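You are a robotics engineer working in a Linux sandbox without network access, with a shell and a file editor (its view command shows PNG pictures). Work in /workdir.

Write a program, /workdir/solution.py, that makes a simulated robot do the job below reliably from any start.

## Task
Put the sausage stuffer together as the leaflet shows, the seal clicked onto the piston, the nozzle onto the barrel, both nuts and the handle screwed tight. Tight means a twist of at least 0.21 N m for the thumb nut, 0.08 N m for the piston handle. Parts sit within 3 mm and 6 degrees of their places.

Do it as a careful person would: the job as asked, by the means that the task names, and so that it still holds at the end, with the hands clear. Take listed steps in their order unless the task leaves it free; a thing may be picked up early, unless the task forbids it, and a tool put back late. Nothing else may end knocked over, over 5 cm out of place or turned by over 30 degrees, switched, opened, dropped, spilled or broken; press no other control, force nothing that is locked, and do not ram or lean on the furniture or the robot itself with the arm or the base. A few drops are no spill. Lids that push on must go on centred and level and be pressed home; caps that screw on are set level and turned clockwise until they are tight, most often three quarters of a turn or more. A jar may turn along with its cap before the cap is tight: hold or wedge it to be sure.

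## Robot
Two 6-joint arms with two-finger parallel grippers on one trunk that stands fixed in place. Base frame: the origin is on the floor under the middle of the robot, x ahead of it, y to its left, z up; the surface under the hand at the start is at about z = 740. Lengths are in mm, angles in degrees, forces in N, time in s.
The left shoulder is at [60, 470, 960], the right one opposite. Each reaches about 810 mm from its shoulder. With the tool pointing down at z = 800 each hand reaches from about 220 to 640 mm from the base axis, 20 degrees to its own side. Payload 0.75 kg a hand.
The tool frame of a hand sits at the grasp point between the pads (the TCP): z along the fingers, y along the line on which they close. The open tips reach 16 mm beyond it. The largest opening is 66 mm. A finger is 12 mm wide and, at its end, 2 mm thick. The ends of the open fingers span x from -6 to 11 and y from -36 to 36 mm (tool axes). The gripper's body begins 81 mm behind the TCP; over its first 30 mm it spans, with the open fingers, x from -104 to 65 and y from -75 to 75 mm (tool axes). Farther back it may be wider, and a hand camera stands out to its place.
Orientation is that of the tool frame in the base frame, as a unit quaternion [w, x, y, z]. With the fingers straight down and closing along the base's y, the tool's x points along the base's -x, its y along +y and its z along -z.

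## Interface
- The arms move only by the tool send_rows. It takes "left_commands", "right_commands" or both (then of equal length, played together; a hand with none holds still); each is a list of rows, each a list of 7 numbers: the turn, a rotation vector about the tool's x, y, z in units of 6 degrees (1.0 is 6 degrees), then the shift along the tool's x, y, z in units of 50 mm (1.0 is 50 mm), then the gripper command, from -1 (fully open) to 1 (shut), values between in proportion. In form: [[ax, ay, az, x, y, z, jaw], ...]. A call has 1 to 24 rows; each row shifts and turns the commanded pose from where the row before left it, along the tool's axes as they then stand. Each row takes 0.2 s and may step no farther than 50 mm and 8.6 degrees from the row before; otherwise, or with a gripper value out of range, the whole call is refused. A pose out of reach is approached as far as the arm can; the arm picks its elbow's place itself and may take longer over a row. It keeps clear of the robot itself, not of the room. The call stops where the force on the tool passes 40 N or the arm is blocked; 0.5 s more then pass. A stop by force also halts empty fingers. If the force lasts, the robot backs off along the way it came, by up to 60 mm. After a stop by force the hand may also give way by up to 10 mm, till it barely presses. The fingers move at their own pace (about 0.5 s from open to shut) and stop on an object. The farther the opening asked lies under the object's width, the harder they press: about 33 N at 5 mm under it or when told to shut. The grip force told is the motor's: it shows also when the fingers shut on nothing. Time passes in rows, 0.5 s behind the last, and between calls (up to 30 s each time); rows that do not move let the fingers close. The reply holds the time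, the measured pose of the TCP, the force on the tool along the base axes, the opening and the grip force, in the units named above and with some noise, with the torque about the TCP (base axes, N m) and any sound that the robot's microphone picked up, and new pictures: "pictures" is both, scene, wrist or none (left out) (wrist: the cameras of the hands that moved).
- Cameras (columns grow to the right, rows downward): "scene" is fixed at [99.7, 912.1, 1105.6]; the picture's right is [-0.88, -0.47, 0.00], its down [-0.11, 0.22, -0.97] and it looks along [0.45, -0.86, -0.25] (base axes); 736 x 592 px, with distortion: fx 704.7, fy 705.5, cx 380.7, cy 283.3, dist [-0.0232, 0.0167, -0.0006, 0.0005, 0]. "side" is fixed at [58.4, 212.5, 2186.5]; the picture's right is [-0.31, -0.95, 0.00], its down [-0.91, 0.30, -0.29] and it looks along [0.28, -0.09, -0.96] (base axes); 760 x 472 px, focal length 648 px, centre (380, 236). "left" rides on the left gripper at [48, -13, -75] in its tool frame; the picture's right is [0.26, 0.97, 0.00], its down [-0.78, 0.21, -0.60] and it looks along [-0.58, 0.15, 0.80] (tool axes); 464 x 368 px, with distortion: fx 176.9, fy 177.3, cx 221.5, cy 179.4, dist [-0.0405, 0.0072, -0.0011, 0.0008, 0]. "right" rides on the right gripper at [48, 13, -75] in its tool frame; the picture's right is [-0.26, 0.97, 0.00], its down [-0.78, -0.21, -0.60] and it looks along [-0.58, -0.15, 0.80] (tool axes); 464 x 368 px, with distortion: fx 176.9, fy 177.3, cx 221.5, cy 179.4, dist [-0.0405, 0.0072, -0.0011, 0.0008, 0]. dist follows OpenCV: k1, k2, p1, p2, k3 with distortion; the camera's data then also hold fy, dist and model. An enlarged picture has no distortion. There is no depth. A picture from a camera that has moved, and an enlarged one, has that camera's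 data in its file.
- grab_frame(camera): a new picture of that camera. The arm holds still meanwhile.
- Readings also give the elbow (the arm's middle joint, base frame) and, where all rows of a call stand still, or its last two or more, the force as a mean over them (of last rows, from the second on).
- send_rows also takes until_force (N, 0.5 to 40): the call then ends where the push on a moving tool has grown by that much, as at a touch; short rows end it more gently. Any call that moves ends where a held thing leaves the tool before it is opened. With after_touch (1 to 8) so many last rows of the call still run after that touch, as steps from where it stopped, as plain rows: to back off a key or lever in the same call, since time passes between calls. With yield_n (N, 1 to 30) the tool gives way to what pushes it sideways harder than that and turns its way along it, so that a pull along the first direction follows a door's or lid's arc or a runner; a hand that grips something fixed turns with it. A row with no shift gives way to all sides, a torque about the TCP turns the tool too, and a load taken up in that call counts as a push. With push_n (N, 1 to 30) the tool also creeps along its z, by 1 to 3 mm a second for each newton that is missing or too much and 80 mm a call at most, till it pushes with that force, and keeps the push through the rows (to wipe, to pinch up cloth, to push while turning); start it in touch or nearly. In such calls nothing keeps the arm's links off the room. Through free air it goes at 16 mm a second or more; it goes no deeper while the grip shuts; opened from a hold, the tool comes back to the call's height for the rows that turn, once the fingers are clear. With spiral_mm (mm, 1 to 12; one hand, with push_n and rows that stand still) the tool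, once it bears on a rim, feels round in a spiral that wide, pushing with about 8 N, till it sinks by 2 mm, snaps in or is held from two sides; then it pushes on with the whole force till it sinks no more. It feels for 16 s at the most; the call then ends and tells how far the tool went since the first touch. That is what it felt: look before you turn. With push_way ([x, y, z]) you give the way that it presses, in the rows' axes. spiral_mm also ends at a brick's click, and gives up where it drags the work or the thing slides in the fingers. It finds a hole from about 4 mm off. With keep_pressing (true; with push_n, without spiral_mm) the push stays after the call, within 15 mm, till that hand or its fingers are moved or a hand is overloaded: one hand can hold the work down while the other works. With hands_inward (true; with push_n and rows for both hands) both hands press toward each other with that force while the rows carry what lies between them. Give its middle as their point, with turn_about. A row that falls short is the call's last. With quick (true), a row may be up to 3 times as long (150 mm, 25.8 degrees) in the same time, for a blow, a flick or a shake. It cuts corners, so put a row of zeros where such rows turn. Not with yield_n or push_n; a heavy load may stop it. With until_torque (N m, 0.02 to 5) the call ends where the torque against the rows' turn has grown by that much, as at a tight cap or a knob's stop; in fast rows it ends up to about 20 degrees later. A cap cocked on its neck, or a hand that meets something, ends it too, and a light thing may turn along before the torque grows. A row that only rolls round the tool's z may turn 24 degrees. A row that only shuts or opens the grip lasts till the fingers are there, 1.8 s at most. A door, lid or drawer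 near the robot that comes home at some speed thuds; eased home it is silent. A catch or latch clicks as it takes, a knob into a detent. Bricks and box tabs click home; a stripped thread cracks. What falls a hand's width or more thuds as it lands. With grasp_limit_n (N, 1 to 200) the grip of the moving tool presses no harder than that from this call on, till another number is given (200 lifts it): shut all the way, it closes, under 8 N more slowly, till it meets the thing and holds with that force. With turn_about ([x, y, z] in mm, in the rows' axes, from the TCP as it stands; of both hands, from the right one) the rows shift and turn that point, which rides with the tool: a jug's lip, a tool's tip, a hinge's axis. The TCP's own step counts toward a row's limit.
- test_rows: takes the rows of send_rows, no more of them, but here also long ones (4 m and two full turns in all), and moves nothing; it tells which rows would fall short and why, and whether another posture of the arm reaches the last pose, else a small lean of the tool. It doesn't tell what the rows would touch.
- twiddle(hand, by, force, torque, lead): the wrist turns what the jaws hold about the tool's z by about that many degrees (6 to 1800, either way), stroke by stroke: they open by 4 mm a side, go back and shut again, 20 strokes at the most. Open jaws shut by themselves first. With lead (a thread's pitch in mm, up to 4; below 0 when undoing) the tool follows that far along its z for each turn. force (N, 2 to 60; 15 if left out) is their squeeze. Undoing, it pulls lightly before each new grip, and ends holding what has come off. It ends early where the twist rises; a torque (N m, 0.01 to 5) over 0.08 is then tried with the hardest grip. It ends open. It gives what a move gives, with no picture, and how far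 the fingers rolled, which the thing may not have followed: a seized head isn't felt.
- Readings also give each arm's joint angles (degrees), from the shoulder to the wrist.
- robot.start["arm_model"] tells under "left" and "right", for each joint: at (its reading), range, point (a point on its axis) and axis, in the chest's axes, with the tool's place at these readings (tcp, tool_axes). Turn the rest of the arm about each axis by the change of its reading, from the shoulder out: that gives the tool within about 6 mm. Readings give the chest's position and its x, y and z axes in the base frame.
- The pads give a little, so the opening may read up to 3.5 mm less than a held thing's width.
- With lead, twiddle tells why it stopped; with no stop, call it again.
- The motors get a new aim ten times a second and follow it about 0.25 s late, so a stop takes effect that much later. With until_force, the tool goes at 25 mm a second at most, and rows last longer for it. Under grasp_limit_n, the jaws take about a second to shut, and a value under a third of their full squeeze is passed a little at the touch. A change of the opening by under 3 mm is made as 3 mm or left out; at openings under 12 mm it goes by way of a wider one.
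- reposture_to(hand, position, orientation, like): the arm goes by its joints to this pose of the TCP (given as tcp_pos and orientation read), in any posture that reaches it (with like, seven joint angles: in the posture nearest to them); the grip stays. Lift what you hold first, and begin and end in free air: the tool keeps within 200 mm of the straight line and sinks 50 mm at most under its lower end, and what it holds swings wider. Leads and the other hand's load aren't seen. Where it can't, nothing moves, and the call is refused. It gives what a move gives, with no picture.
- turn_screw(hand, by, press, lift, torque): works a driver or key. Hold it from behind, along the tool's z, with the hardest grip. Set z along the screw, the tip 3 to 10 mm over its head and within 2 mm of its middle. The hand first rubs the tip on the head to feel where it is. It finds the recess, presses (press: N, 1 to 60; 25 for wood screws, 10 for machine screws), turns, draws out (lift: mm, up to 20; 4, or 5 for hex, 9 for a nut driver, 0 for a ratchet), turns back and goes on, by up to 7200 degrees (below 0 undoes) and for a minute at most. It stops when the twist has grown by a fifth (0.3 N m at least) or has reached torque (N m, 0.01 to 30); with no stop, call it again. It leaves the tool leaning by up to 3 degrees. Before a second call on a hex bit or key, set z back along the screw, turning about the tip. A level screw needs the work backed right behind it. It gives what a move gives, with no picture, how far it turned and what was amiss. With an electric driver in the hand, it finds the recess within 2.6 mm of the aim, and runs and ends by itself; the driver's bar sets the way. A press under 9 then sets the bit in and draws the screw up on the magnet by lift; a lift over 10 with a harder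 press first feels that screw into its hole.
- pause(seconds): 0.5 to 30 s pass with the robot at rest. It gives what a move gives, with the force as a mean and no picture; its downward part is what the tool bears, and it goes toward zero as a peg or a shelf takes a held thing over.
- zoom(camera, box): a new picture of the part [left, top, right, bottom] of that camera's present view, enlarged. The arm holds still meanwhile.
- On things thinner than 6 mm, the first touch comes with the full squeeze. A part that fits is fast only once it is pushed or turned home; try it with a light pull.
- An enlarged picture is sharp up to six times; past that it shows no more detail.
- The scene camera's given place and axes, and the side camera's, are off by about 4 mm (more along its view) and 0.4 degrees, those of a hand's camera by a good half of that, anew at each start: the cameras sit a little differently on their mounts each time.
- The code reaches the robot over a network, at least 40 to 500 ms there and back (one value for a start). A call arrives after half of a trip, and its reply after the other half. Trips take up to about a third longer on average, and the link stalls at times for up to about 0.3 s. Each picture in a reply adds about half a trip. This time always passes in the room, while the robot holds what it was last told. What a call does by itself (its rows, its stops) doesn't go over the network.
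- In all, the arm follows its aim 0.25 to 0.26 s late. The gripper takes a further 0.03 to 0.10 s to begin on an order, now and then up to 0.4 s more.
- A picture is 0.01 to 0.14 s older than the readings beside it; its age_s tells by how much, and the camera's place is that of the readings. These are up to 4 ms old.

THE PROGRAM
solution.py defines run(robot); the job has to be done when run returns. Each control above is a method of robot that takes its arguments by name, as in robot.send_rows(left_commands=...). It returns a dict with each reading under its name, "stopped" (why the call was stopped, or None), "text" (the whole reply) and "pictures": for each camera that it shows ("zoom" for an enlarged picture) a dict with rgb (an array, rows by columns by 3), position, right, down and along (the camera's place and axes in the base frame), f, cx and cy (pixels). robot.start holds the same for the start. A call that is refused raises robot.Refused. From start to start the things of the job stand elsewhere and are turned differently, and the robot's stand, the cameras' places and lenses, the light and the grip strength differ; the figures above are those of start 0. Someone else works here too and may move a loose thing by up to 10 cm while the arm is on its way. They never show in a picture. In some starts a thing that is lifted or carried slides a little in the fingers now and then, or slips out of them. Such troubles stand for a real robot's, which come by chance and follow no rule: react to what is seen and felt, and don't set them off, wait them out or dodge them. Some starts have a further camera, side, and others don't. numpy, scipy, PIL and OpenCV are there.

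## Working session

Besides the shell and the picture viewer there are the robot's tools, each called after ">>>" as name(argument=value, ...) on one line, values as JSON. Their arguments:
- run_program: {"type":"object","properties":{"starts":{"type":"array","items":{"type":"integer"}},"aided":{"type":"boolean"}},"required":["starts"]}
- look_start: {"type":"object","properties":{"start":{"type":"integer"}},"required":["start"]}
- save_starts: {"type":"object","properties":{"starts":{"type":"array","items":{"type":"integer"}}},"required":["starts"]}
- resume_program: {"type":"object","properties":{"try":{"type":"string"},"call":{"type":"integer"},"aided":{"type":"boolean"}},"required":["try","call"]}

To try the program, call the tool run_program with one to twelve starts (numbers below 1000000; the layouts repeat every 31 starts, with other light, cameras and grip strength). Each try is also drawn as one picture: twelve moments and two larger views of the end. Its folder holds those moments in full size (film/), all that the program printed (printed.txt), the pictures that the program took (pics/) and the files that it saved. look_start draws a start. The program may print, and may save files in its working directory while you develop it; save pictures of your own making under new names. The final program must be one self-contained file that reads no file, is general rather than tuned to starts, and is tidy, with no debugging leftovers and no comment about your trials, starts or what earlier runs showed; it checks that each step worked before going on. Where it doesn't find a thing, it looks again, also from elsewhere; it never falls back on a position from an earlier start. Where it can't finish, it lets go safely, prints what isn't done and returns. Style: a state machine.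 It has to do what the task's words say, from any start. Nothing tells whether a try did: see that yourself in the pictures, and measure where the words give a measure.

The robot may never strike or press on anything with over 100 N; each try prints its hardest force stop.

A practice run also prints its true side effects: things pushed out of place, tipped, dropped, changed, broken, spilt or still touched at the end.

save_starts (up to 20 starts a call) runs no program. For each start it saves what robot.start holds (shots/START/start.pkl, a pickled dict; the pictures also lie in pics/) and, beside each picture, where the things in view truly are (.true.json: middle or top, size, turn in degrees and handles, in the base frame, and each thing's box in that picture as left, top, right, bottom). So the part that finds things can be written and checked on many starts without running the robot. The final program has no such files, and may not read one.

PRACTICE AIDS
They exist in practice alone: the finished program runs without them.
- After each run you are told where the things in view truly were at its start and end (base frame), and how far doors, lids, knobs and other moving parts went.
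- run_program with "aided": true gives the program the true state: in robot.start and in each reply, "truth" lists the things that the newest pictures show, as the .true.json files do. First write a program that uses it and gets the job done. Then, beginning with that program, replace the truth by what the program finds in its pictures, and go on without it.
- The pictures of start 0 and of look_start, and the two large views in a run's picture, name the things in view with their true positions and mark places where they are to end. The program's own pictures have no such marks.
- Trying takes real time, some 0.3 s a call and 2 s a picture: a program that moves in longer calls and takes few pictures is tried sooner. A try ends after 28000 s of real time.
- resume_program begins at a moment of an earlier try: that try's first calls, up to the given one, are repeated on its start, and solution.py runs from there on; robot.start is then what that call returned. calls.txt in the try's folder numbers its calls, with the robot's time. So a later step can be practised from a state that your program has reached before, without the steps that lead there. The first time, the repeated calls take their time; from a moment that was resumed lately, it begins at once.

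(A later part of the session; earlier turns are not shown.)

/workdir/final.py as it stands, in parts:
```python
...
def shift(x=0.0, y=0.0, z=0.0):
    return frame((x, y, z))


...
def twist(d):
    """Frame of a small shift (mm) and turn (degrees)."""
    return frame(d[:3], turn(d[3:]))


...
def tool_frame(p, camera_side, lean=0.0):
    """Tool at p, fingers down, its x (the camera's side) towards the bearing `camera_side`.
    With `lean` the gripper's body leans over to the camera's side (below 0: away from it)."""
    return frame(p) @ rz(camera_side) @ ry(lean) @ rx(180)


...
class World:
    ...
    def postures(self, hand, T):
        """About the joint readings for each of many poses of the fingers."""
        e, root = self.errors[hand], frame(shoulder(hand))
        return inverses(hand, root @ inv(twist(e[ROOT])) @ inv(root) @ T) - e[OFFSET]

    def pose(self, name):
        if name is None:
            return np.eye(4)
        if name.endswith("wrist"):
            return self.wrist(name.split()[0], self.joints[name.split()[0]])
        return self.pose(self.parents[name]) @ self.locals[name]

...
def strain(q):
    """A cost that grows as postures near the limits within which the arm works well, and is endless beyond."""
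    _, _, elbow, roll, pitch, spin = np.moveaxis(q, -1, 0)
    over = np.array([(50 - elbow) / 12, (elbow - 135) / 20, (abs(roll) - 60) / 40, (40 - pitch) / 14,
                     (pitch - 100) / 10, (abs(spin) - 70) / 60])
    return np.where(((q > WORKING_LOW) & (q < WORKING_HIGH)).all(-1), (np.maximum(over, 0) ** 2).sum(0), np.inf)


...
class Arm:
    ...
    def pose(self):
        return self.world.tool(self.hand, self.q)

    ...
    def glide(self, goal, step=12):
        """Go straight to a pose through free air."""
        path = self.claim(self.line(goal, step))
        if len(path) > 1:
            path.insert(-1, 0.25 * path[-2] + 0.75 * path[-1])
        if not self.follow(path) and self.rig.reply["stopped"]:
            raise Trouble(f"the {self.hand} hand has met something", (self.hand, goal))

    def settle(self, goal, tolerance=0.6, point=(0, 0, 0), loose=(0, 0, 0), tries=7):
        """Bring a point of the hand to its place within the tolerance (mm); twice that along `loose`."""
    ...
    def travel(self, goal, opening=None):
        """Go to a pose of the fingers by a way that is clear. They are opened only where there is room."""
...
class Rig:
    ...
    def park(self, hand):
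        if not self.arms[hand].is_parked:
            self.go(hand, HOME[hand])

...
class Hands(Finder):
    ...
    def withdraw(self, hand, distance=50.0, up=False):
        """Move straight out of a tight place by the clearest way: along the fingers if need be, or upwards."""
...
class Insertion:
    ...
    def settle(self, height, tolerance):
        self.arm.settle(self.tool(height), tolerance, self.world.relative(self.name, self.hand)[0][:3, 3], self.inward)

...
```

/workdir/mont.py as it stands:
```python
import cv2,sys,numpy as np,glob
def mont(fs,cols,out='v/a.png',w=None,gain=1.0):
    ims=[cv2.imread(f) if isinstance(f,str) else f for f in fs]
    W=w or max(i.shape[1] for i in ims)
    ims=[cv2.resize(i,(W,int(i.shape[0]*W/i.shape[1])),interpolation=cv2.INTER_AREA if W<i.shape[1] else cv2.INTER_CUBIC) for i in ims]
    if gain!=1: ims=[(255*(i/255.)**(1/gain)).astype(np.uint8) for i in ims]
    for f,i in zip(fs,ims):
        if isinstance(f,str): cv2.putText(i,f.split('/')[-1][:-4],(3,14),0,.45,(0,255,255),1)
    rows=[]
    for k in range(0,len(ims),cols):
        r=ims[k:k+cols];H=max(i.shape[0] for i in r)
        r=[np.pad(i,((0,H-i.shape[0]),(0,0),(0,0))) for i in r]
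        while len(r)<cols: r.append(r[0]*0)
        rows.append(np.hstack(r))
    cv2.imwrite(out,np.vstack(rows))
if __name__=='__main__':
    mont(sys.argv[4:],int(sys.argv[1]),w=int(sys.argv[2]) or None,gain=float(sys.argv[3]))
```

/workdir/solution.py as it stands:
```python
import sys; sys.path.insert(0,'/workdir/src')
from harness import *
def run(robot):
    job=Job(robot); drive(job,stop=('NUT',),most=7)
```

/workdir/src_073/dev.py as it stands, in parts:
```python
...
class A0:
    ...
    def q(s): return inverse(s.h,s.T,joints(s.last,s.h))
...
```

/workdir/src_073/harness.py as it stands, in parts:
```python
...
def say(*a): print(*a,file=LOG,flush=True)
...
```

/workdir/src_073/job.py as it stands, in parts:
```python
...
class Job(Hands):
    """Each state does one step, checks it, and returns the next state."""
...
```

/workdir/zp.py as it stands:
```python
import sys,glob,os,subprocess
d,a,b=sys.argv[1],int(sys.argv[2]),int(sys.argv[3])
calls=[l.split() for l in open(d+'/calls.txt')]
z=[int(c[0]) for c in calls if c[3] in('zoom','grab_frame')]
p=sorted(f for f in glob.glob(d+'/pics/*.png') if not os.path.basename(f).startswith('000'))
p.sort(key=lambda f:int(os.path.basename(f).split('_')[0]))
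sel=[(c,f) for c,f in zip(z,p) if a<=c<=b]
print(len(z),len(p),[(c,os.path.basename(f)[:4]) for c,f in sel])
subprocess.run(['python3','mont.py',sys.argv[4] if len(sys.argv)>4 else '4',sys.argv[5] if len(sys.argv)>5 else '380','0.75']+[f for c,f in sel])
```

>>> run_program(starts=[3028,3030,3034])

```text
start 3028: the program ran to its end; ended at 425 s after 311 calls; force stops 0; side effects: none; picture: runs/074_start3028/film.png
truly, at the start (base frame, mm): stuffer base middle [399.0, -129.0, 826.0], turned 160.0 degrees; stuffer barrel middle [421.0, 277.0, 799.0], turned -93.0 degrees; stuffer piston middle [422.0, -494.0, 836.0], turned 24.0 degrees; guide bridge middle [329.0, -450.0, 751.0], turned -93.0 degrees; sausage nozzle middle [293.0, 148.0, 764.0], turned -93.0 degrees; piston seal middle [417.0, -370.0, 750.0], turned 57.0 degrees; thumb nut middle [285.0, 337.0, 754.0], turned 44.0 degrees; thumb nut middle [244.0, -489.0, 754.0], turned -177.0 degrees; piston handle middle [271.0, -385.0, 759.0], turned -90.0 degrees; parts tray middle [355.0, 220.0, 752.0], turned -93.0 degrees; parts tray middle [371.0, -430.0, 745.0], turned -90.0 degrees; fennel shaker middle [595.0, -427.0, 786.0], turned -90.0 degrees; oregano shaker middle [595.0, -351.0, 786.0], turned -90.0 degrees; parmesan shaker middle [595.0, -503.0, 786.0], turned -90.0 degrees; chili shaker middle [595.0, -579.0, 786.0], turned -90.0 degrees; parts tray middle [595.0, -465.0, 745.0], turned -90.0 degrees
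truly, at the end (base frame, mm): stuffer base middle [315.0, -40.0, 826.0], turned 134.0 degrees; stuffer barrel middle [327.0, -29.0, 814.0], turned 133.0 degrees; stuffer piston middle [314.0, -41.0, 855.0], turned -46.0 degrees; guide bridge middle [315.0, -41.0, 897.0], turned -46.0 degrees; sausage nozzle middle [391.0, 31.0, 780.0], turned 133.0 degrees; piston seal middle [314.0, -41.0, 777.0], turned -15.0 degrees; thumb nut middle [286.0, 338.0, 754.0], turned 43.0 degrees; thumb nut middle [243.0, -489.0, 754.0], turned -177.0 degrees; piston handle middle [270.0, -385.0, 759.0], turned -90.0 degrees; parts tray middle [355.0, 222.0, 752.0], turned -93.0 degrees; checked napkin middle [661.0, -149.0, 764.0], its own corners [[566.0, -163.0, 741.0], [617.0, -66.0, 740.0], [700.0, -79.0, 741.0], [688.0, -280.0, 743.0]], 24% lying open; parts tray middle [369.0, -430.0, 745.0], turned -90.0 degrees
SURVEY
BASE
BASE
BARREL
NOZZLE
SEAL
PISTON
trouble: the piston slipped out of the right hand
RECOVER
PISTON
BRIDGE
NUT
not done: first nut, second nut, handle

start 3030: the program ran to its end; ended at 449 s after 340 calls; force stops 0; side effects: none; picture: runs/074_start3030/film.png
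truly, at the start (base frame, mm): stuffer base middle [438.0, 18.0, 826.0], turned 137.0 degrees; stuffer barrel middle [516.0, 376.0, 799.0], turned -102.0 degrees; stuffer piston middle [524.0, -344.0, 836.0], turned -87.0 degrees; guide bridge middle [433.0, -324.0, 751.0], turned -102.0 degrees; sausage nozzle middle [369.0, 270.0, 764.0], turned -102.0 degrees; piston seal middle [519.0, -224.0, 750.0], turned -87.0 degrees; thumb nut middle [306.0, 397.0, 754.0], turned 144.0 degrees; thumb nut middle [313.0, -330.0, 754.0], turned -2.0 degrees; piston handle middle [302.0, -182.0, 759.0], turned 127.0 degrees; parts tray middle [437.0, -288.0, 745.0], turned -87.0 degrees; parts tray middle [441.0, 331.0, 752.0], turned -102.0 degrees
truly, at the end (base frame, mm): stuffer base middle [369.0, -38.0, 826.0], turned 123.0 degrees; stuffer barrel middle [383.0, -29.0, 814.0], turned 123.0 degrees; stuffer piston middle [369.0, -37.0, 855.0], turned -13.0 degrees; guide bridge middle [369.0, -38.0, 897.0], turned -57.0 degrees; sausage nozzle middle [457.0, 19.0, 780.0], turned 123.0 degrees; piston seal middle [369.0, -37.0, 777.0], turned -73.0 degrees; thumb nut middle [306.0, 397.0, 754.0], turned 144.0 degrees; thumb nut middle [313.0, -330.0, 754.0], turned -2.0 degrees; piston handle middle [302.0, -182.0, 759.0], turned 127.0 degrees; parts tray middle [436.0, -288.0, 745.0], turned -87.0 degrees; parts tray middle [441.0, 331.0, 752.0], turned -102.0 degrees; oregano shaker middle [695.0, -251.0, 786.0], turned -90.0 degrees
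SURVEY
BASE
BASE
BASE
BARREL
NOZZLE
SEAL
PISTON
BRIDGE
NUT
not done: first nut, second nut, handle

start 3034: the program ran to its end; ended at 508 s after 322 calls; force stops 0; side effects: none; picture: runs/074_start3034/film.png
truly, at the start (base frame, mm): stuffer base middle [396.0, -147.0, 826.0], turned -33.0 degrees; stuffer barrel middle [412.0, 224.0, 799.0], turned -92.0 degrees; stuffer piston middle [429.0, -534.0, 836.0], turned 170.0 degrees; guide bridge middle [317.0, -448.0, 751.0], turned -85.0 degrees; sausage nozzle middle [287.0, 93.0, 764.0], turned -92.0 degrees; piston seal middle [395.0, -356.0, 750.0], turned 165.0 degrees; thumb nut middle [266.0, 224.0, 754.0], turned -177.0 degrees; thumb nut middle [271.0, -566.0, 754.0], turned -69.0 degrees; piston handle middle [262.0, -417.0, 759.0], turned -86.0 degrees; parts tray middle [332.0, -447.0, 745.0], turned -85.0 degrees; oregano shaker middle [595.0, -401.0, 786.0], turned -90.0 degrees; fennel shaker middle [595.0, -477.0, 786.0], turned -90.0 degrees; parts tray middle [347.0, 166.0, 752.0], turned -92.0 degrees; parmesan shaker middle [595.0, -553.0, 786.0], turned -90.0 degrees; parts tray middle [595.0, -515.0, 745.0], turned -90.0 degrees; chili shaker middle [595.0, -629.0, 786.0], turned -90.0 degrees
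truly, at the end (base frame, mm): stuffer base middle [296.0, -76.0, 826.0], turned -19.0 degrees; stuffer barrel middle [291.0, -91.0, 814.0], turned -20.0 degrees; stuffer piston middle [296.0, -75.0, 855.0], turned -18.0 degrees; guide bridge middle [296.0, -76.0, 897.0], turned -19.0 degrees; sausage nozzle middle [261.0, -174.0, 781.0], turned -19.0 degrees; piston seal middle [296.0, -75.0, 777.0], turned -3.0 degrees; thumb nut middle [266.0, 224.0, 754.0], turned -177.0 degrees; thumb nut middle [271.0, -566.0, 754.0], turned -69.0 degrees; piston handle middle [262.0, -417.0, 759.0], turned -86.0 degrees; parts tray middle [347.0, 165.0, 752.0], turned -92.0 degrees; leaflet middle [701.0, 142.0, 873.0], turned -91.0 degrees; parts tray middle [332.0, -447.0, 745.0], turned -85.0 degrees; checked napkin middle [661.0, -199.0, 764.0], its own corners [[566.0, -213.0, 741.0], [617.0, -116.0, 740.0], [700.0, -129.0, 741.0], [688.0, -330.0, 743.0]], 24% lying open; oregano shaker middle [595.0, -401.0, 786.0], turned -90.0 degrees
SURVEY
BASE
BASE
BARREL
NOZZLE
SEAL
PISTON
BRIDGE
trouble: the bridge can't be brought to its place
BASE
BRIDGE
trouble: the bridge can't be brought to its place
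RECOVER
BRIDGE
NUT
not done: first nut, second nut, handle
```

```bash
cd /workdir; cp final_073.py solution.py; grep -E "TROUBLE|REACH|PUT|STATE|RECOVERED|SHUN|DRAG|   at" runs/074_start3034/log.txt | cut -c1-220; awk '$2>235 && $2<700 {printf "%s:%s:%s ", $1,$2,substr($4,1,1)}' runs/073_start3028/calls.txt | fold -w 200; python3 zp.py runs/073_start3028 165 300 8 240 >/dev/null
```

```text
STATE SURVEY clock 0 real 0
STATE BASE clock 74 real 102
 REACH base right cost 0.9 lean 50 (414.1 -150.8 740.0 | yaw -121.8 tilt 0.2) to (310.2 -74.3 740.0 | yaw -105.9 tilt 0.0) call 48
 DRAGGED (294.7 -76.0 739.6 | yaw -109.3 tilt 0.3) planned (310.2 -74.3 740.0 | yaw -105.9 tilt 0.0)
STATE BASE clock 121 real 177
STATE BARREL clock 121 real 199
 REACH barrel left cost 0.0 lean 0 (438.6 226.2 744.0 | yaw 178.9 tilt 0.2) to (294.6 -75.9 758.6 | yaw -109.3 tilt 0.3) call 67
STATE NOZZLE clock 195 real 291
 REACH nozzle right cost 3.6 lean 16 (345.9 91.0 761.0 | yaw 175.7 tilt 4.8) to (281.6 -128.5 781.1 | yaw -109.6 tilt 0.1) call 103
STATE SEAL clock 253 real 388
 REACH seal right cost 3.1 lean 44 (396.9 -358.3 743.9 | yaw -5.4 tilt 0.2) to (427.8 -537.0 761.9 | yaw -0.6 tilt 1.3) call 148
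STATE PISTON clock 359 real 573
 REACH piston right cost 0.0 lean 1 (431.4 -532.3 746.2 | yaw 79.4 tilt 0.8) to (300.7 -75.8 762.5 | yaw -109.9 tilt 0.3) call 216
STATE BRIDGE clock 406 real 660
TROUBLE BRIDGE OutOfReach("the bridge can't be brought to its place") call 251
   at run > go > fit_bridge > bring > fetch
STATE BASE clock 406 real 660
STATE BRIDGE clock 406 real 674
TROUBLE BRIDGE OutOfReach("the bridge can't be brought to its place") call 251
   at run > go > fit_bridge > bring > fetch
STATE RECOVER clock 406 real 674
 RECOVERED BRIDGE bridge(320.2 -446.8 744.0 | yaw 5.5 tilt 0.1)
STATE BRIDGE clock 442 real 714
 REACH bridge right cost 1.7 lean 15 (320.2 -446.8 744.0 | yaw 5.5 tilt 0.1) to (298.8 -75.0 889.6 | yaw 70.7 tilt 0.3) call 266
STATE NUT clock 508 real 831
148:235.1:s 149:235.8:s 150:241.2:s 151:242.0:s 152:242.0:z 153:244.0:s 154:244.0:z 155:245.5:s 156:245.5:z 157:247.6:s 158:248.5:s 159:249.5:s 160:250.4:s 161:251.4:s 162:252.1:s 163:253.9:s 164:253.
9:z 165:257.1:s 166:257.2:z 167:257.4:z 168:257.7:z 169:258.9:s 170:260.0:s 171:263.4:s 172:264.4:s 173:269.0:s 174:269.1:z 175:269.2:z 176:269.7:z 177:270.1:z 178:270.4:z 179:270.9:z 180:271.7:z 181:
277.3:s 182:278.3:s 183:278.3:z 184:278.5:z 185:278.7:z 186:284.4:s 187:285.5:s 188:285.6:z 189:285.8:z 190:287.9:s 191:287.9:z 192:289.0:s 193:289.1:z 194:289.3:z 195:294.8:s 196:296.0:s 197:296.0:z 
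198:297.0:s 199:297.1:z 200:297.3:z 201:297.4:z 202:298.9:s 203:299.0:z 204:300.1:s 205:304.2:s 206:304.3:z 207:305.4:s 208:305.4:z 209:305.7:z 210:305.9:z 211:307.0:s 212:307.1:z 213:307.4:z 214:307.
6:z 215:308.6:s 216:309.5:s 217:310.5:s 218:311.4:s 219:312.4:s 220:313.3:s 221:314.3:s 222:315.6:s 223:316.6:s 224:317.5:s 225:318.7:s 226:319.8:s 227:321.0:s 228:323.0:s 229:328.9:s 230:330.8:s 231:
331.9:s 232:333.9:s 233:339.6:s 234:342.6:s 235:343.3:s 236:348.0:s 237:348.0:z 238:353.2:s 239:353.2:z 240:354.9:s 241:355.0:z 242:356.5:s 243:357.4:s 244:358.4:s 245:359.3:s 246:360.3:s 247:361.2:s 
248:362.2:s 249:363.1:s 250:364.7:s 251:365.9:s 252:366.8:s 253:368.8:s 254:368.9:z 255:370.2:s 256:371.3:s 257:376.5:s 258:377.5:s 259:382.1:s 260:382.8:s 261:386.6:s 262:386.6:z 263:389.6:z 264:390.
5:z 265:390.8:z 266:391.0:z 267:391.2:z 268:391.3:z 269:395.6:s 270:395.6:z 271:397.6:s 272:397.6:z 273:399.1:s 274:399.1:z 275:401.2:s 276:402.1:s 277:402.9:s 278:404.6:s 279:404.7:z 280:408.9:s 281:
408.9:z 282:409.1:z 283:411.2:s 284:411.3:z 285:412.4:s 286:412.4:z 287:412.6:z 288:413.8:s 289:413.8:z 290:414.0:z 291:415.1:s 292:416.1:s 293:417.0:s 294:421.2:s 295:421.2:z 296:422.3:s 297:422.4:z 
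298:422.7:z 299:423.9:s 300:423.9:z 301:424.3:z 302:425.4:s 303:426.3:s 304:427.3:s 305:428.2:s 306:429.2:s 307:430.1:s 308:431.5:s 309:432.4:s 310:433.4:s 311:434.3:s 312:435.3:s 313:436.2:s 314:437.
2:s 315:438.1:s 316:439.4:s 317:440.7:s 318:442.7:s 319:442.9:z 320:443.5:z 321:449.2:s 322:451.8:s 323:451.8:z 324:455.2:s 325:455.3:z 326:461.1:s 327:464.8:s 328:464.9:z 329:466.4:s 330:467.6:s 331:
473.0:s 332:474.1:s 333:474.9:s 334:479.3:s 335:479.3:z 336:479.6:z 337:479.9:z 338:480.1:z 339:480.4:z 340:480.6:z 341:480.9:z 342:486.7:s 343:492.0:s 344:493.2:s 345:493.2:z 346:494.5:s 347:495.7:s 
348:497.7:s 349:503.1:s 350:505.6:s 351:506.8:s 352:507.5:s 353:511.9:s 354:511.9:z 355:512.2:z 356:512.4:z 357:512.7:z 358:513.0:z 359:513.1:z 360:513.4:z 361:519.3:s 362:524.6:s 363:527.0:s 364:527.
0:z 365:529.1:s 366:529.2:z 367:530.7:s 368:530.7:z 369:532.6:s 370:533.5:s 371:534.3:s 372:535.6:s 373:535.7:z 374:538.0:s 375:538.0:z 376:539.1:s 377:539.2:z 378:539.5:z 379:540.7:s 380:540.8:z 381:
541.1:z 382:542.2:s 383:543.2:s 384:544.6:s 385:545.8:s 386:547.1:s 387:549.1:s 388:549.4:z 389:549.6:z 390:555.2:s 391:560.4:s 392:560.4:z 393:562.5:s 394:562.5:z 395:563.7:s 396:565.3:s 397:566.6:s 
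398:568.2:s 399:570.1:s 400:572.5:s 401:574.6:s 402:576.6:s 403:582.4:s 404:584.8:s 405:584.8:z 406:590.8:s 407:594.5:s 408:594.6:z 409:597.5:s 410:597.5:z 411:599.6:s 412:599.7:z 413:601.2:s 414:601.
3:z 415:603.4:s 416:604.4:s 417:605.3:s 418:606.3:s 419:607.0:s 420:608.8:s 421:608.9:z 422:614.5:s 423:615.9:s 424:615.9:z 425:616.2:z 426:616.4:z 427:618.3:s 428:618.3:z 429:619.5:s 430:619.7:z 431:
620.0:z 432:625.3:s 433:625.4:z 434:628.2:s 435:628.2:z 436:634.6:s 437:639.9:s 438:642.2:s 439:642.3:z 440:643.4:s 441:643.6:z 442:643.9:z 443:644.3:z 444:652.6:s 445:658.0:s 446:660.3:s 447:660.4:z 
448:661.5:s 449:662.4:s 450:663.4:s 451:664.4:s 452:665.7:s 453:667.5:s 454:668.8:s 455:668.9:z 456:670.0:s 457:670.2:z 458:670.5:z 459:670.8:z 460:672.4:s 461:672.5:z 462:675.4:s 463:675.4:z 464:676.
5:s 465:676.7:z 466:676.9:z 467:678.2:s 468:679.2:s 469:680.5:s 470:682.3:s 471:699.0:s 
```

View /workdir/v/a.png

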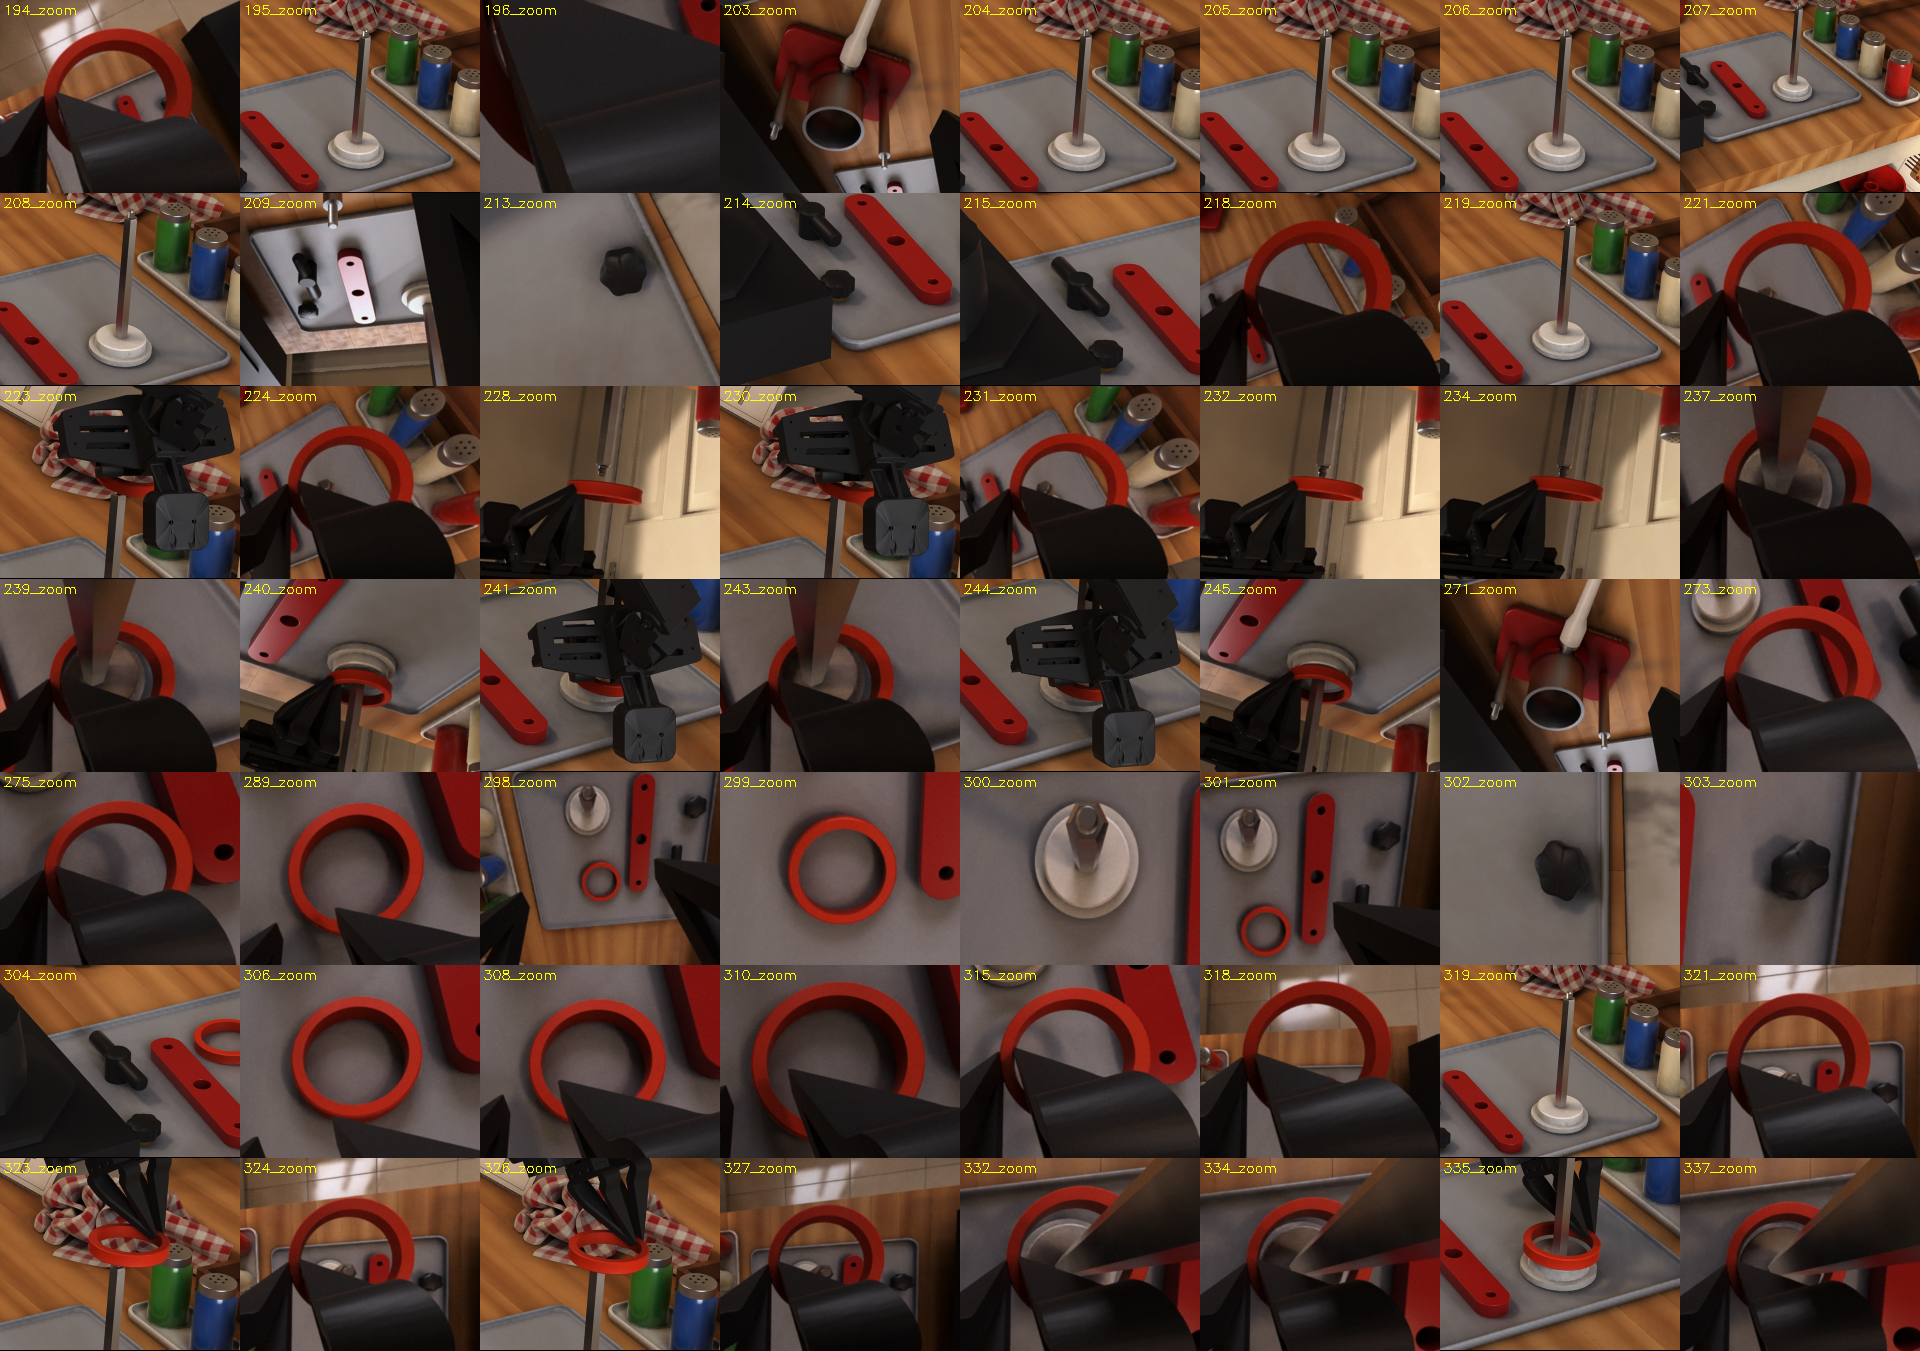

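```bash
cd /workdir; cat > t57.py <<'EOT'
import glob,sys,collections
for d in sorted(sum([glob.glob('/workdir/runs/%s_*'%p) for p in sys.argv[1:]],[])):
    c=[l.split() for l in open(d+'/calls.txt')]; t=[float(x[1]) for x in c]; runs=[];k=0;at=[]
    for i in range(1,len(c)):
        short=c[i][3]=='send_rows' and 0.8<t[i]-t[i-1]<1.32
        if short:k+=1
        else:
            if k>=6: at.append('%d@%d'%(k,t[i]))
            k=0
    print(d[-13:],' '.join(at))
EOT
python3 t57.py 073 074 052; grep -E "lined|push\(" runs/074_start3028/log.txt | cut -c1-200
```

```text
052_start1001 6@204 7@540 9@840
052_start1002 7@173 8@338 6@632
052_start1003 9@105 7@193 6@286 9@299 7@353 7@621 7@835 9@971 6@1202
052_start1004 
052_start1005 7@191 6@264 6@1106
052_start1006 6@133 7@407
052_start1007 
052_start1008 9@113 6@320 8@410 7@686 6@1182
052_start1009 6@166 6@473 7@483
052_start1010 8@237 8@533 7@628 6@752 6@788 9@991
052_start1011 7@406 7@470 6@511 6@541 7@656 9@890
052_start1012 6@123 6@229 7@487 6@1090
073_start3028 13@323 7@364 6@431 9@442 7@836 7@1111
073_start3029 6@172 6@825 8@989 8@1214
073_start3030 8@325 8@391 8@837
073_start3031 6@146 6@276 6@479 7@570 6@826 6@1217
073_start3032 6@135 6@895 8@1144
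073_start3033 
073_start3034 8@181 7@282
073_start3035 6@88 8@335 8@822 6@856 7@895 6@1084 7@1113
073_start3036 6@130 9@186 8@950
073_start3037 8@368 6@450 6@749
073_start3038 6@459 7@524 9@772 9@965
073_start3039 8@76 6@267 6@277
074_start3028 7@255
074_start3030 6@112 7@170 8@184 8@213 6@288 7@373 7@424
074_start3034 9@223
  lined up sd[0.3 0.3 0.4 0.1 0.1 0.2] barrel h 35.7 (-0.6 0.2 35.7 | yaw 0.3 tilt 0.4) F [-0.5  1.  -3.2] open 2.7 call 89
  push(27, 2) barrel h 24.3 (0.3 0.7 24.3 | yaw -0.0 tilt 0.3) F [-0.2 -0.4 -2. ] open 2.7 call 90
  push(-1, 3) barrel h -0.1 (-0.9 0.6 -0.1 | yaw -0.0 tilt 0.1) F [-0.7  1.   6. ] open 2.7 call 92
  lined up sd[0.3 0.3 0.3 2.  0.2 0.2] nozzle h 22.9 (22.9 0.1 0.2 | yaw 0.3 tilt 0.3) F [-2.1  2.9  0.7] open 16.8 call 129
  push(13, 2) nozzle h 12.4 (12.4 -0.3 0.3 | yaw 0.3 tilt 0.3) F [-0.7  4.2  1. ] open 16.8 call 130
  push(0, 5, 1.0) nozzle h 4.6 (4.6 -1.8 -0.5 | yaw 0.5 tilt 0.3) F [2.3 6.6 1.9] open 16.8 call 132
  push(0, 10, 2.0) nozzle h 3.7 (3.7 -0.7 -0.2 | yaw 0.5 tilt 0.3) F [ 7.9  6.  -1.1] open 16.8 call 133
  push(0, 13, 2.6) nozzle h 3.0 (3.0 -0.6 -0.4 | yaw 0.4 tilt 0.1) F [ 6.1 11.6  3.7] open 16.8 call 134
  push(0, 16, 3.2) nozzle h 2.2 (2.2 -1.5 -0.2 | yaw 0.4 tilt 0.5) F [13.   7.6  1.3] open 16.8 call 135
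  push(0, 19, 3.8000000000000003) nozzle h -1.3 (-1.3 -0.6 -0.4 | yaw 0.1 tilt 0.3) F [11.5 14.2  4.4] open 16.8 call 136
  lined up sd[0.5 0.8 0.5 0.2 0.2 0.9] seal h 172.6 (-0.3 0.0 172.6 | yaw 0.8 tilt 0.4) F [-1.  -0.1  0.3] open 5.8 call 167
  lined up sd[0.2 0.3 0.3 0.2 0.2 0.7] seal h 6.0 (0.6 0.1 6.0 | yaw 0.9 tilt 0.3) F [ 0.4 -1.6  0.5] open 5.8 call 178
  push(0,) seal h 0.7 (0.3 -0.2 0.7 | yaw 1.3 tilt 0.1) F [-2.3 -1.2  2.8] open 5.8 call 179
  lined up sd[0.3 0.3 0.4 0.2 0.1 0.5] piston h 107.6 (0.1 0.0 107.6 | yaw 0.3 tilt 0.3) F [ 2.5  5.  -0.6] open 15.3 call 252
  push(100, 2) piston h 99.1 (1.7 -0.7 99.1 | yaw -0.2 tilt 0.2) F [ 1.2  1.8 -1.9] open 15.3 call 253
  push(-1, 5) piston h 0.8 (0.8 0.3 0.8 | yaw -0.2 tilt 0.1) F [-1.5 -1.2  6.7] open 15.3 call 256
  lined up sd[0.4 0.4 0.3 0.2 0.3 0.3] bridge h 60.2 (-0.6 -0.3 60.2 | yaw -0.6 tilt 0.2) F [-0.8 -1.8 -3.1] open 33.5 call 288
  lined up sd[0.4 0.4 0.3 0.2 0.3 0.3] bridge h 50.1 (0.1 -0.2 50.1 | yaw 0.0 tilt 0.3) F [ 2.6  4.1 -2.7] open 33.5 call 293
  push(np.float64(41.76122577286017), 2) bridge h 40.4 (-0.8 -0.1 40.4 | yaw 0.1 tilt 0.2) F [ 0.3 -0.  -1. ] open 33.5 call 294
  lined up sd[0.3 0.3 0.2 0.1 0.2 0.2] bridge h 25.1 (-0.1 -0.1 25.1 | yaw -0.1 tilt 0.5) F [-0.7 -3.  -1.7] open 33.5 call 302
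  push(16.0, 2) bridge h 14.2 (0.1 -0.4 14.2 | yaw 0.0 tilt 0.2) F [-0.4  0.6 -0.9] open 33.5 call 303
  push(-1, 3) bridge h -0.7 (0.0 -0.5 -0.7 | yaw 0.0 tilt 0.1) F [-0.3 -0.8  3.2] open 33.5 call 305
```

```bash
cd /workdir; cat > solution.py <<'EOT'
import sys; sys.path.insert(0,'/workdir/src')
from harness import *
def run(robot):
    job=Job(robot); rng=np.random.default_rng(int(robot.start['left_tcp_pos'][0]*10)); data=[]
    of=Arm.follow
    def follow(s,path,forces=None,rest=1,**k):
        q0,sag0,a0=s.q.copy(),s.sag.copy(),s.q+s.lag; r=of(s,path,forces,rest,**k)
        data.append(dict(hand=s.hand,q0=q0,goal=np.array(path[-1]),sag0=sag0,a0=a0,aim=s.q+s.lag,q=s.q.copy(),sag=s.sag.copy(),n=len(path),tag=tag[0],force=s.force,torque=s.torque)); return r
    Arm.follow=follow; tag=['park']
    for hand,arm in job.arms.items(): job.withdraw(hand,max(TABLE+300-arm.pose[2,3],1),up=True)
    for hand in sorted(SIDE,key=lambda hand:-SIDE[hand]*job.arms[hand].pose[1,3]): job.park(hand)
    for hand in ('right','left'):
        arm=job.arms[hand]; n=0
        while n<(8 if hand=='right' else 4):
            T=tool_frame((rng.uniform(290,460),SIDE[hand]*rng.uniform(-40,450),rng.uniform(1010,1050)),rng.uniform(0,360),rng.choice([0,15,45]))
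            if not strain(job.world.postures(hand,T))<3: continue
            n+=1; tag[0]='travel'
            try:
                arm.travel(T)
                for k in range(3):
                    G=shift(*rng.normal(0,1,2),-8-5*k)@T@twist(np.r_[0,0,0,rng.normal(0,.4,3)])
                    tag[0]='glide'; arm.glide(shift(z=2)@G); tag[0]='settle'; m=len(data); arm.settle(G,.6,(0,0,15),-UP)
                    say(hand,len(data)-m,np.round(arm.pose[:3,3]-G[:3,3],1),'%.2f'%gap(arm.pose,G)[1])
                    for d in data[m:]: d['G']=G
            except NoWay as e: say(e)
        tag[0]='park'; job.park(hand)
    pickle.dump(data,open('settle.pkl','wb'))
EOT
```

```text
(no output)
```

>>> run_program(starts=[3028,3035,1003])

```text
start 3028: the program ran to its end; ended at 171 s after 115 calls; force stops 0; side effects: none; picture: runs/075_start3028/film.png
truly, at the start (base frame, mm): stuffer base middle [399.0, -129.0, 826.0], turned 160.0 degrees; stuffer barrel middle [421.0, 277.0, 799.0], turned -93.0 degrees; stuffer piston middle [422.0, -494.0, 836.0], turned 24.0 degrees; guide bridge middle [329.0, -450.0, 751.0], turned -93.0 degrees; sausage nozzle middle [293.0, 148.0, 764.0], turned -93.0 degrees; piston seal middle [417.0, -370.0, 750.0], turned 57.0 degrees; thumb nut middle [285.0, 337.0, 754.0], turned 44.0 degrees; thumb nut middle [244.0, -489.0, 754.0], turned -177.0 degrees; piston handle middle [271.0, -385.0, 759.0], turned -90.0 degrees; parts tray middle [355.0, 220.0, 752.0], turned -93.0 degrees; parts tray middle [371.0, -430.0, 745.0], turned -90.0 degrees; fennel shaker middle [595.0, -427.0, 786.0], turned -90.0 degrees; oregano shaker middle [595.0, -351.0, 786.0], turned -90.0 degrees; parmesan shaker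 middle [595.0, -503.0, 786.0], turned -90.0 degrees; chili shaker middle [595.0, -579.0, 786.0], turned -90.0 degrees; parts tray middle [595.0, -465.0, 745.0], turned -90.0 degrees
truly, at the end (base frame, mm): stuffer base middle [399.0, -129.0, 826.0], turned 160.0 degrees; stuffer barrel middle [421.0, 277.0, 799.0], turned -93.0 degrees; stuffer piston middle [422.0, -494.0, 836.0], turned 24.0 degrees; guide bridge middle [329.0, -450.0, 751.0], turned -93.0 degrees; sausage nozzle middle [293.0, 148.0, 764.0], turned -93.0 degrees; piston seal middle [417.0, -370.0, 750.0], turned 57.0 degrees; thumb nut middle [285.0, 337.0, 754.0], turned 44.0 degrees; thumb nut middle [244.0, -489.0, 754.0], turned -177.0 degrees; piston handle middle [271.0, -385.0, 759.0], turned -90.0 degrees; parts tray middle [371.0, -430.0, 745.0], turned -90.0 degrees; parts tray middle [355.0, 220.0, 752.0], turned -93.0 degrees; fennel shaker middle [595.0, -427.0, 786.0], turned -90.0 degrees; oregano shaker middle [595.0, -351.0, 786.0], turned -90.0 degrees; parmesan shaker middle [595.0, -503.0, 786.0], turned -90.0 degrees; chili shaker middle [595.0, -579.0, 786.0], turned -90.0 degrees; parts tray middle [595.0, -465.0, 745.0], turned -90.0 degrees

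start 3035: the program ran to its end; ended at 204 s after 134 calls; force stops 0; side effects: none; picture: runs/075_start3035/film.png
truly, at the start (base frame, mm): stuffer base middle [430.0, 83.0, 826.0], turned 156.0 degrees; stuffer barrel middle [511.0, 509.0, 799.0], turned -94.0 degrees; stuffer piston middle [537.0, -298.0, 836.0], turned -97.0 degrees; guide bridge middle [451.0, -229.0, 751.0], turned -86.0 degrees; sausage nozzle middle [381.0, 382.0, 764.0], turned -94.0 degrees; piston seal middle [530.0, -151.0, 750.0], turned -67.0 degrees; thumb nut middle [301.0, 416.0, 754.0], turned -10.0 degrees; thumb nut middle [327.0, -245.0, 754.0], turned 95.0 degrees; piston handle middle [351.0, -133.0, 759.0], turned -164.0 degrees; parts tray middle [466.0, -228.0, 745.0], turned -86.0 degrees; parts tray middle [444.0, 453.0, 752.0], turned -94.0 degrees; oregano shaker middle [695.0, -151.0, 786.0], turned -90.0 degrees; fennel shaker middle [695.0, -227.0, 786.0], turned -90.0 degrees
truly, at the end (base frame, mm): stuffer base middle [430.0, 83.0, 826.0], turned 156.0 degrees; stuffer barrel middle [511.0, 509.0, 799.0], turned -94.0 degrees; stuffer piston middle [537.0, -298.0, 836.0], turned -97.0 degrees; guide bridge middle [451.0, -229.0, 751.0], turned -86.0 degrees; sausage nozzle middle [381.0, 382.0, 764.0], turned -94.0 degrees; piston seal middle [530.0, -151.0, 750.0], turned -67.0 degrees; thumb nut middle [301.0, 416.0, 754.0], turned -10.0 degrees; thumb nut middle [327.0, -245.0, 754.0], turned 95.0 degrees; piston handle middle [351.0, -133.0, 759.0], turned -164.0 degrees; parts tray middle [444.0, 453.0, 752.0], turned -94.0 degrees; parts tray middle [466.0, -228.0, 745.0], turned -86.0 degrees

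start 1003: the program ran to its end; ended at 225 s after 142 calls; force stops 0; side effects: none; picture: runs/075_start1003/film.png
truly, at the start (base frame, mm): stuffer base middle [391.0, 51.0, 826.0], turned 139.0 degrees; stuffer barrel middle [453.0, 466.0, 799.0], turned -87.0 degrees; stuffer piston middle [474.0, -361.0, 836.0], turned -87.0 degrees; guide bridge middle [375.0, -270.0, 751.0], turned 86.0 degrees; sausage nozzle middle [339.0, 326.0, 764.0], turned -87.0 degrees; piston seal middle [467.0, -241.0, 750.0], turned -87.0 degrees; thumb nut middle [270.0, 406.0, 754.0], turned 91.0 degrees; thumb nut middle [302.0, -346.0, 754.0], turned 26.0 degrees; piston handle middle [243.0, -308.0, 759.0], turned -90.0 degrees; parts tray middle [386.0, -306.0, 745.0], turned -87.0 degrees; oregano shaker middle [645.0, -201.0, 786.0], turned -90.0 degrees; fennel shaker middle [645.0, -277.0, 786.0], turned -90.0 degrees; parmesan shaker middle [645.0, -353.0, 786.0], turned -90.0 degrees; parts tray middle [645.0, -315.0, 745.0], turned -90.0 degrees; parts tray middle [393.0, 403.0, 752.0], turned -87.0 degrees; checked napkin middle [711.0, 1.0, 764.0], its own corners [[616.0, -13.0, 741.0], [667.0, 84.0, 740.0], [750.0, 71.0, 741.0], [738.0, -130.0, 743.0]], 24% lying open
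truly, at the end (base frame, mm): stuffer base middle [391.0, 51.0, 826.0], turned 139.0 degrees; stuffer barrel middle [453.0, 466.0, 799.0], turned -87.0 degrees; stuffer piston middle [474.0, -361.0, 836.0], turned -87.0 degrees; guide bridge middle [375.0, -270.0, 751.0], turned 86.0 degrees; sausage nozzle middle [339.0, 326.0, 764.0], turned -87.0 degrees; piston seal middle [467.0, -241.0, 750.0], turned -87.0 degrees; thumb nut middle [270.0, 406.0, 754.0], turned 91.0 degrees; thumb nut middle [302.0, -346.0, 754.0], turned 26.0 degrees; piston handle middle [243.0, -308.0, 759.0], turned -90.0 degrees; parts tray middle [393.0, 403.0, 752.0], turned -87.0 degrees; parts tray middle [386.0, -306.0, 745.0], turned -87.0 degrees; chili shaker middle [645.0, -429.0, 786.0], turned -90.0 degrees; leaflet middle [690.0, 407.0, 873.0], turned -95.0 degrees; parmesan shaker middle [645.0, -353.0, 786.0], turned -90.0 degrees
```

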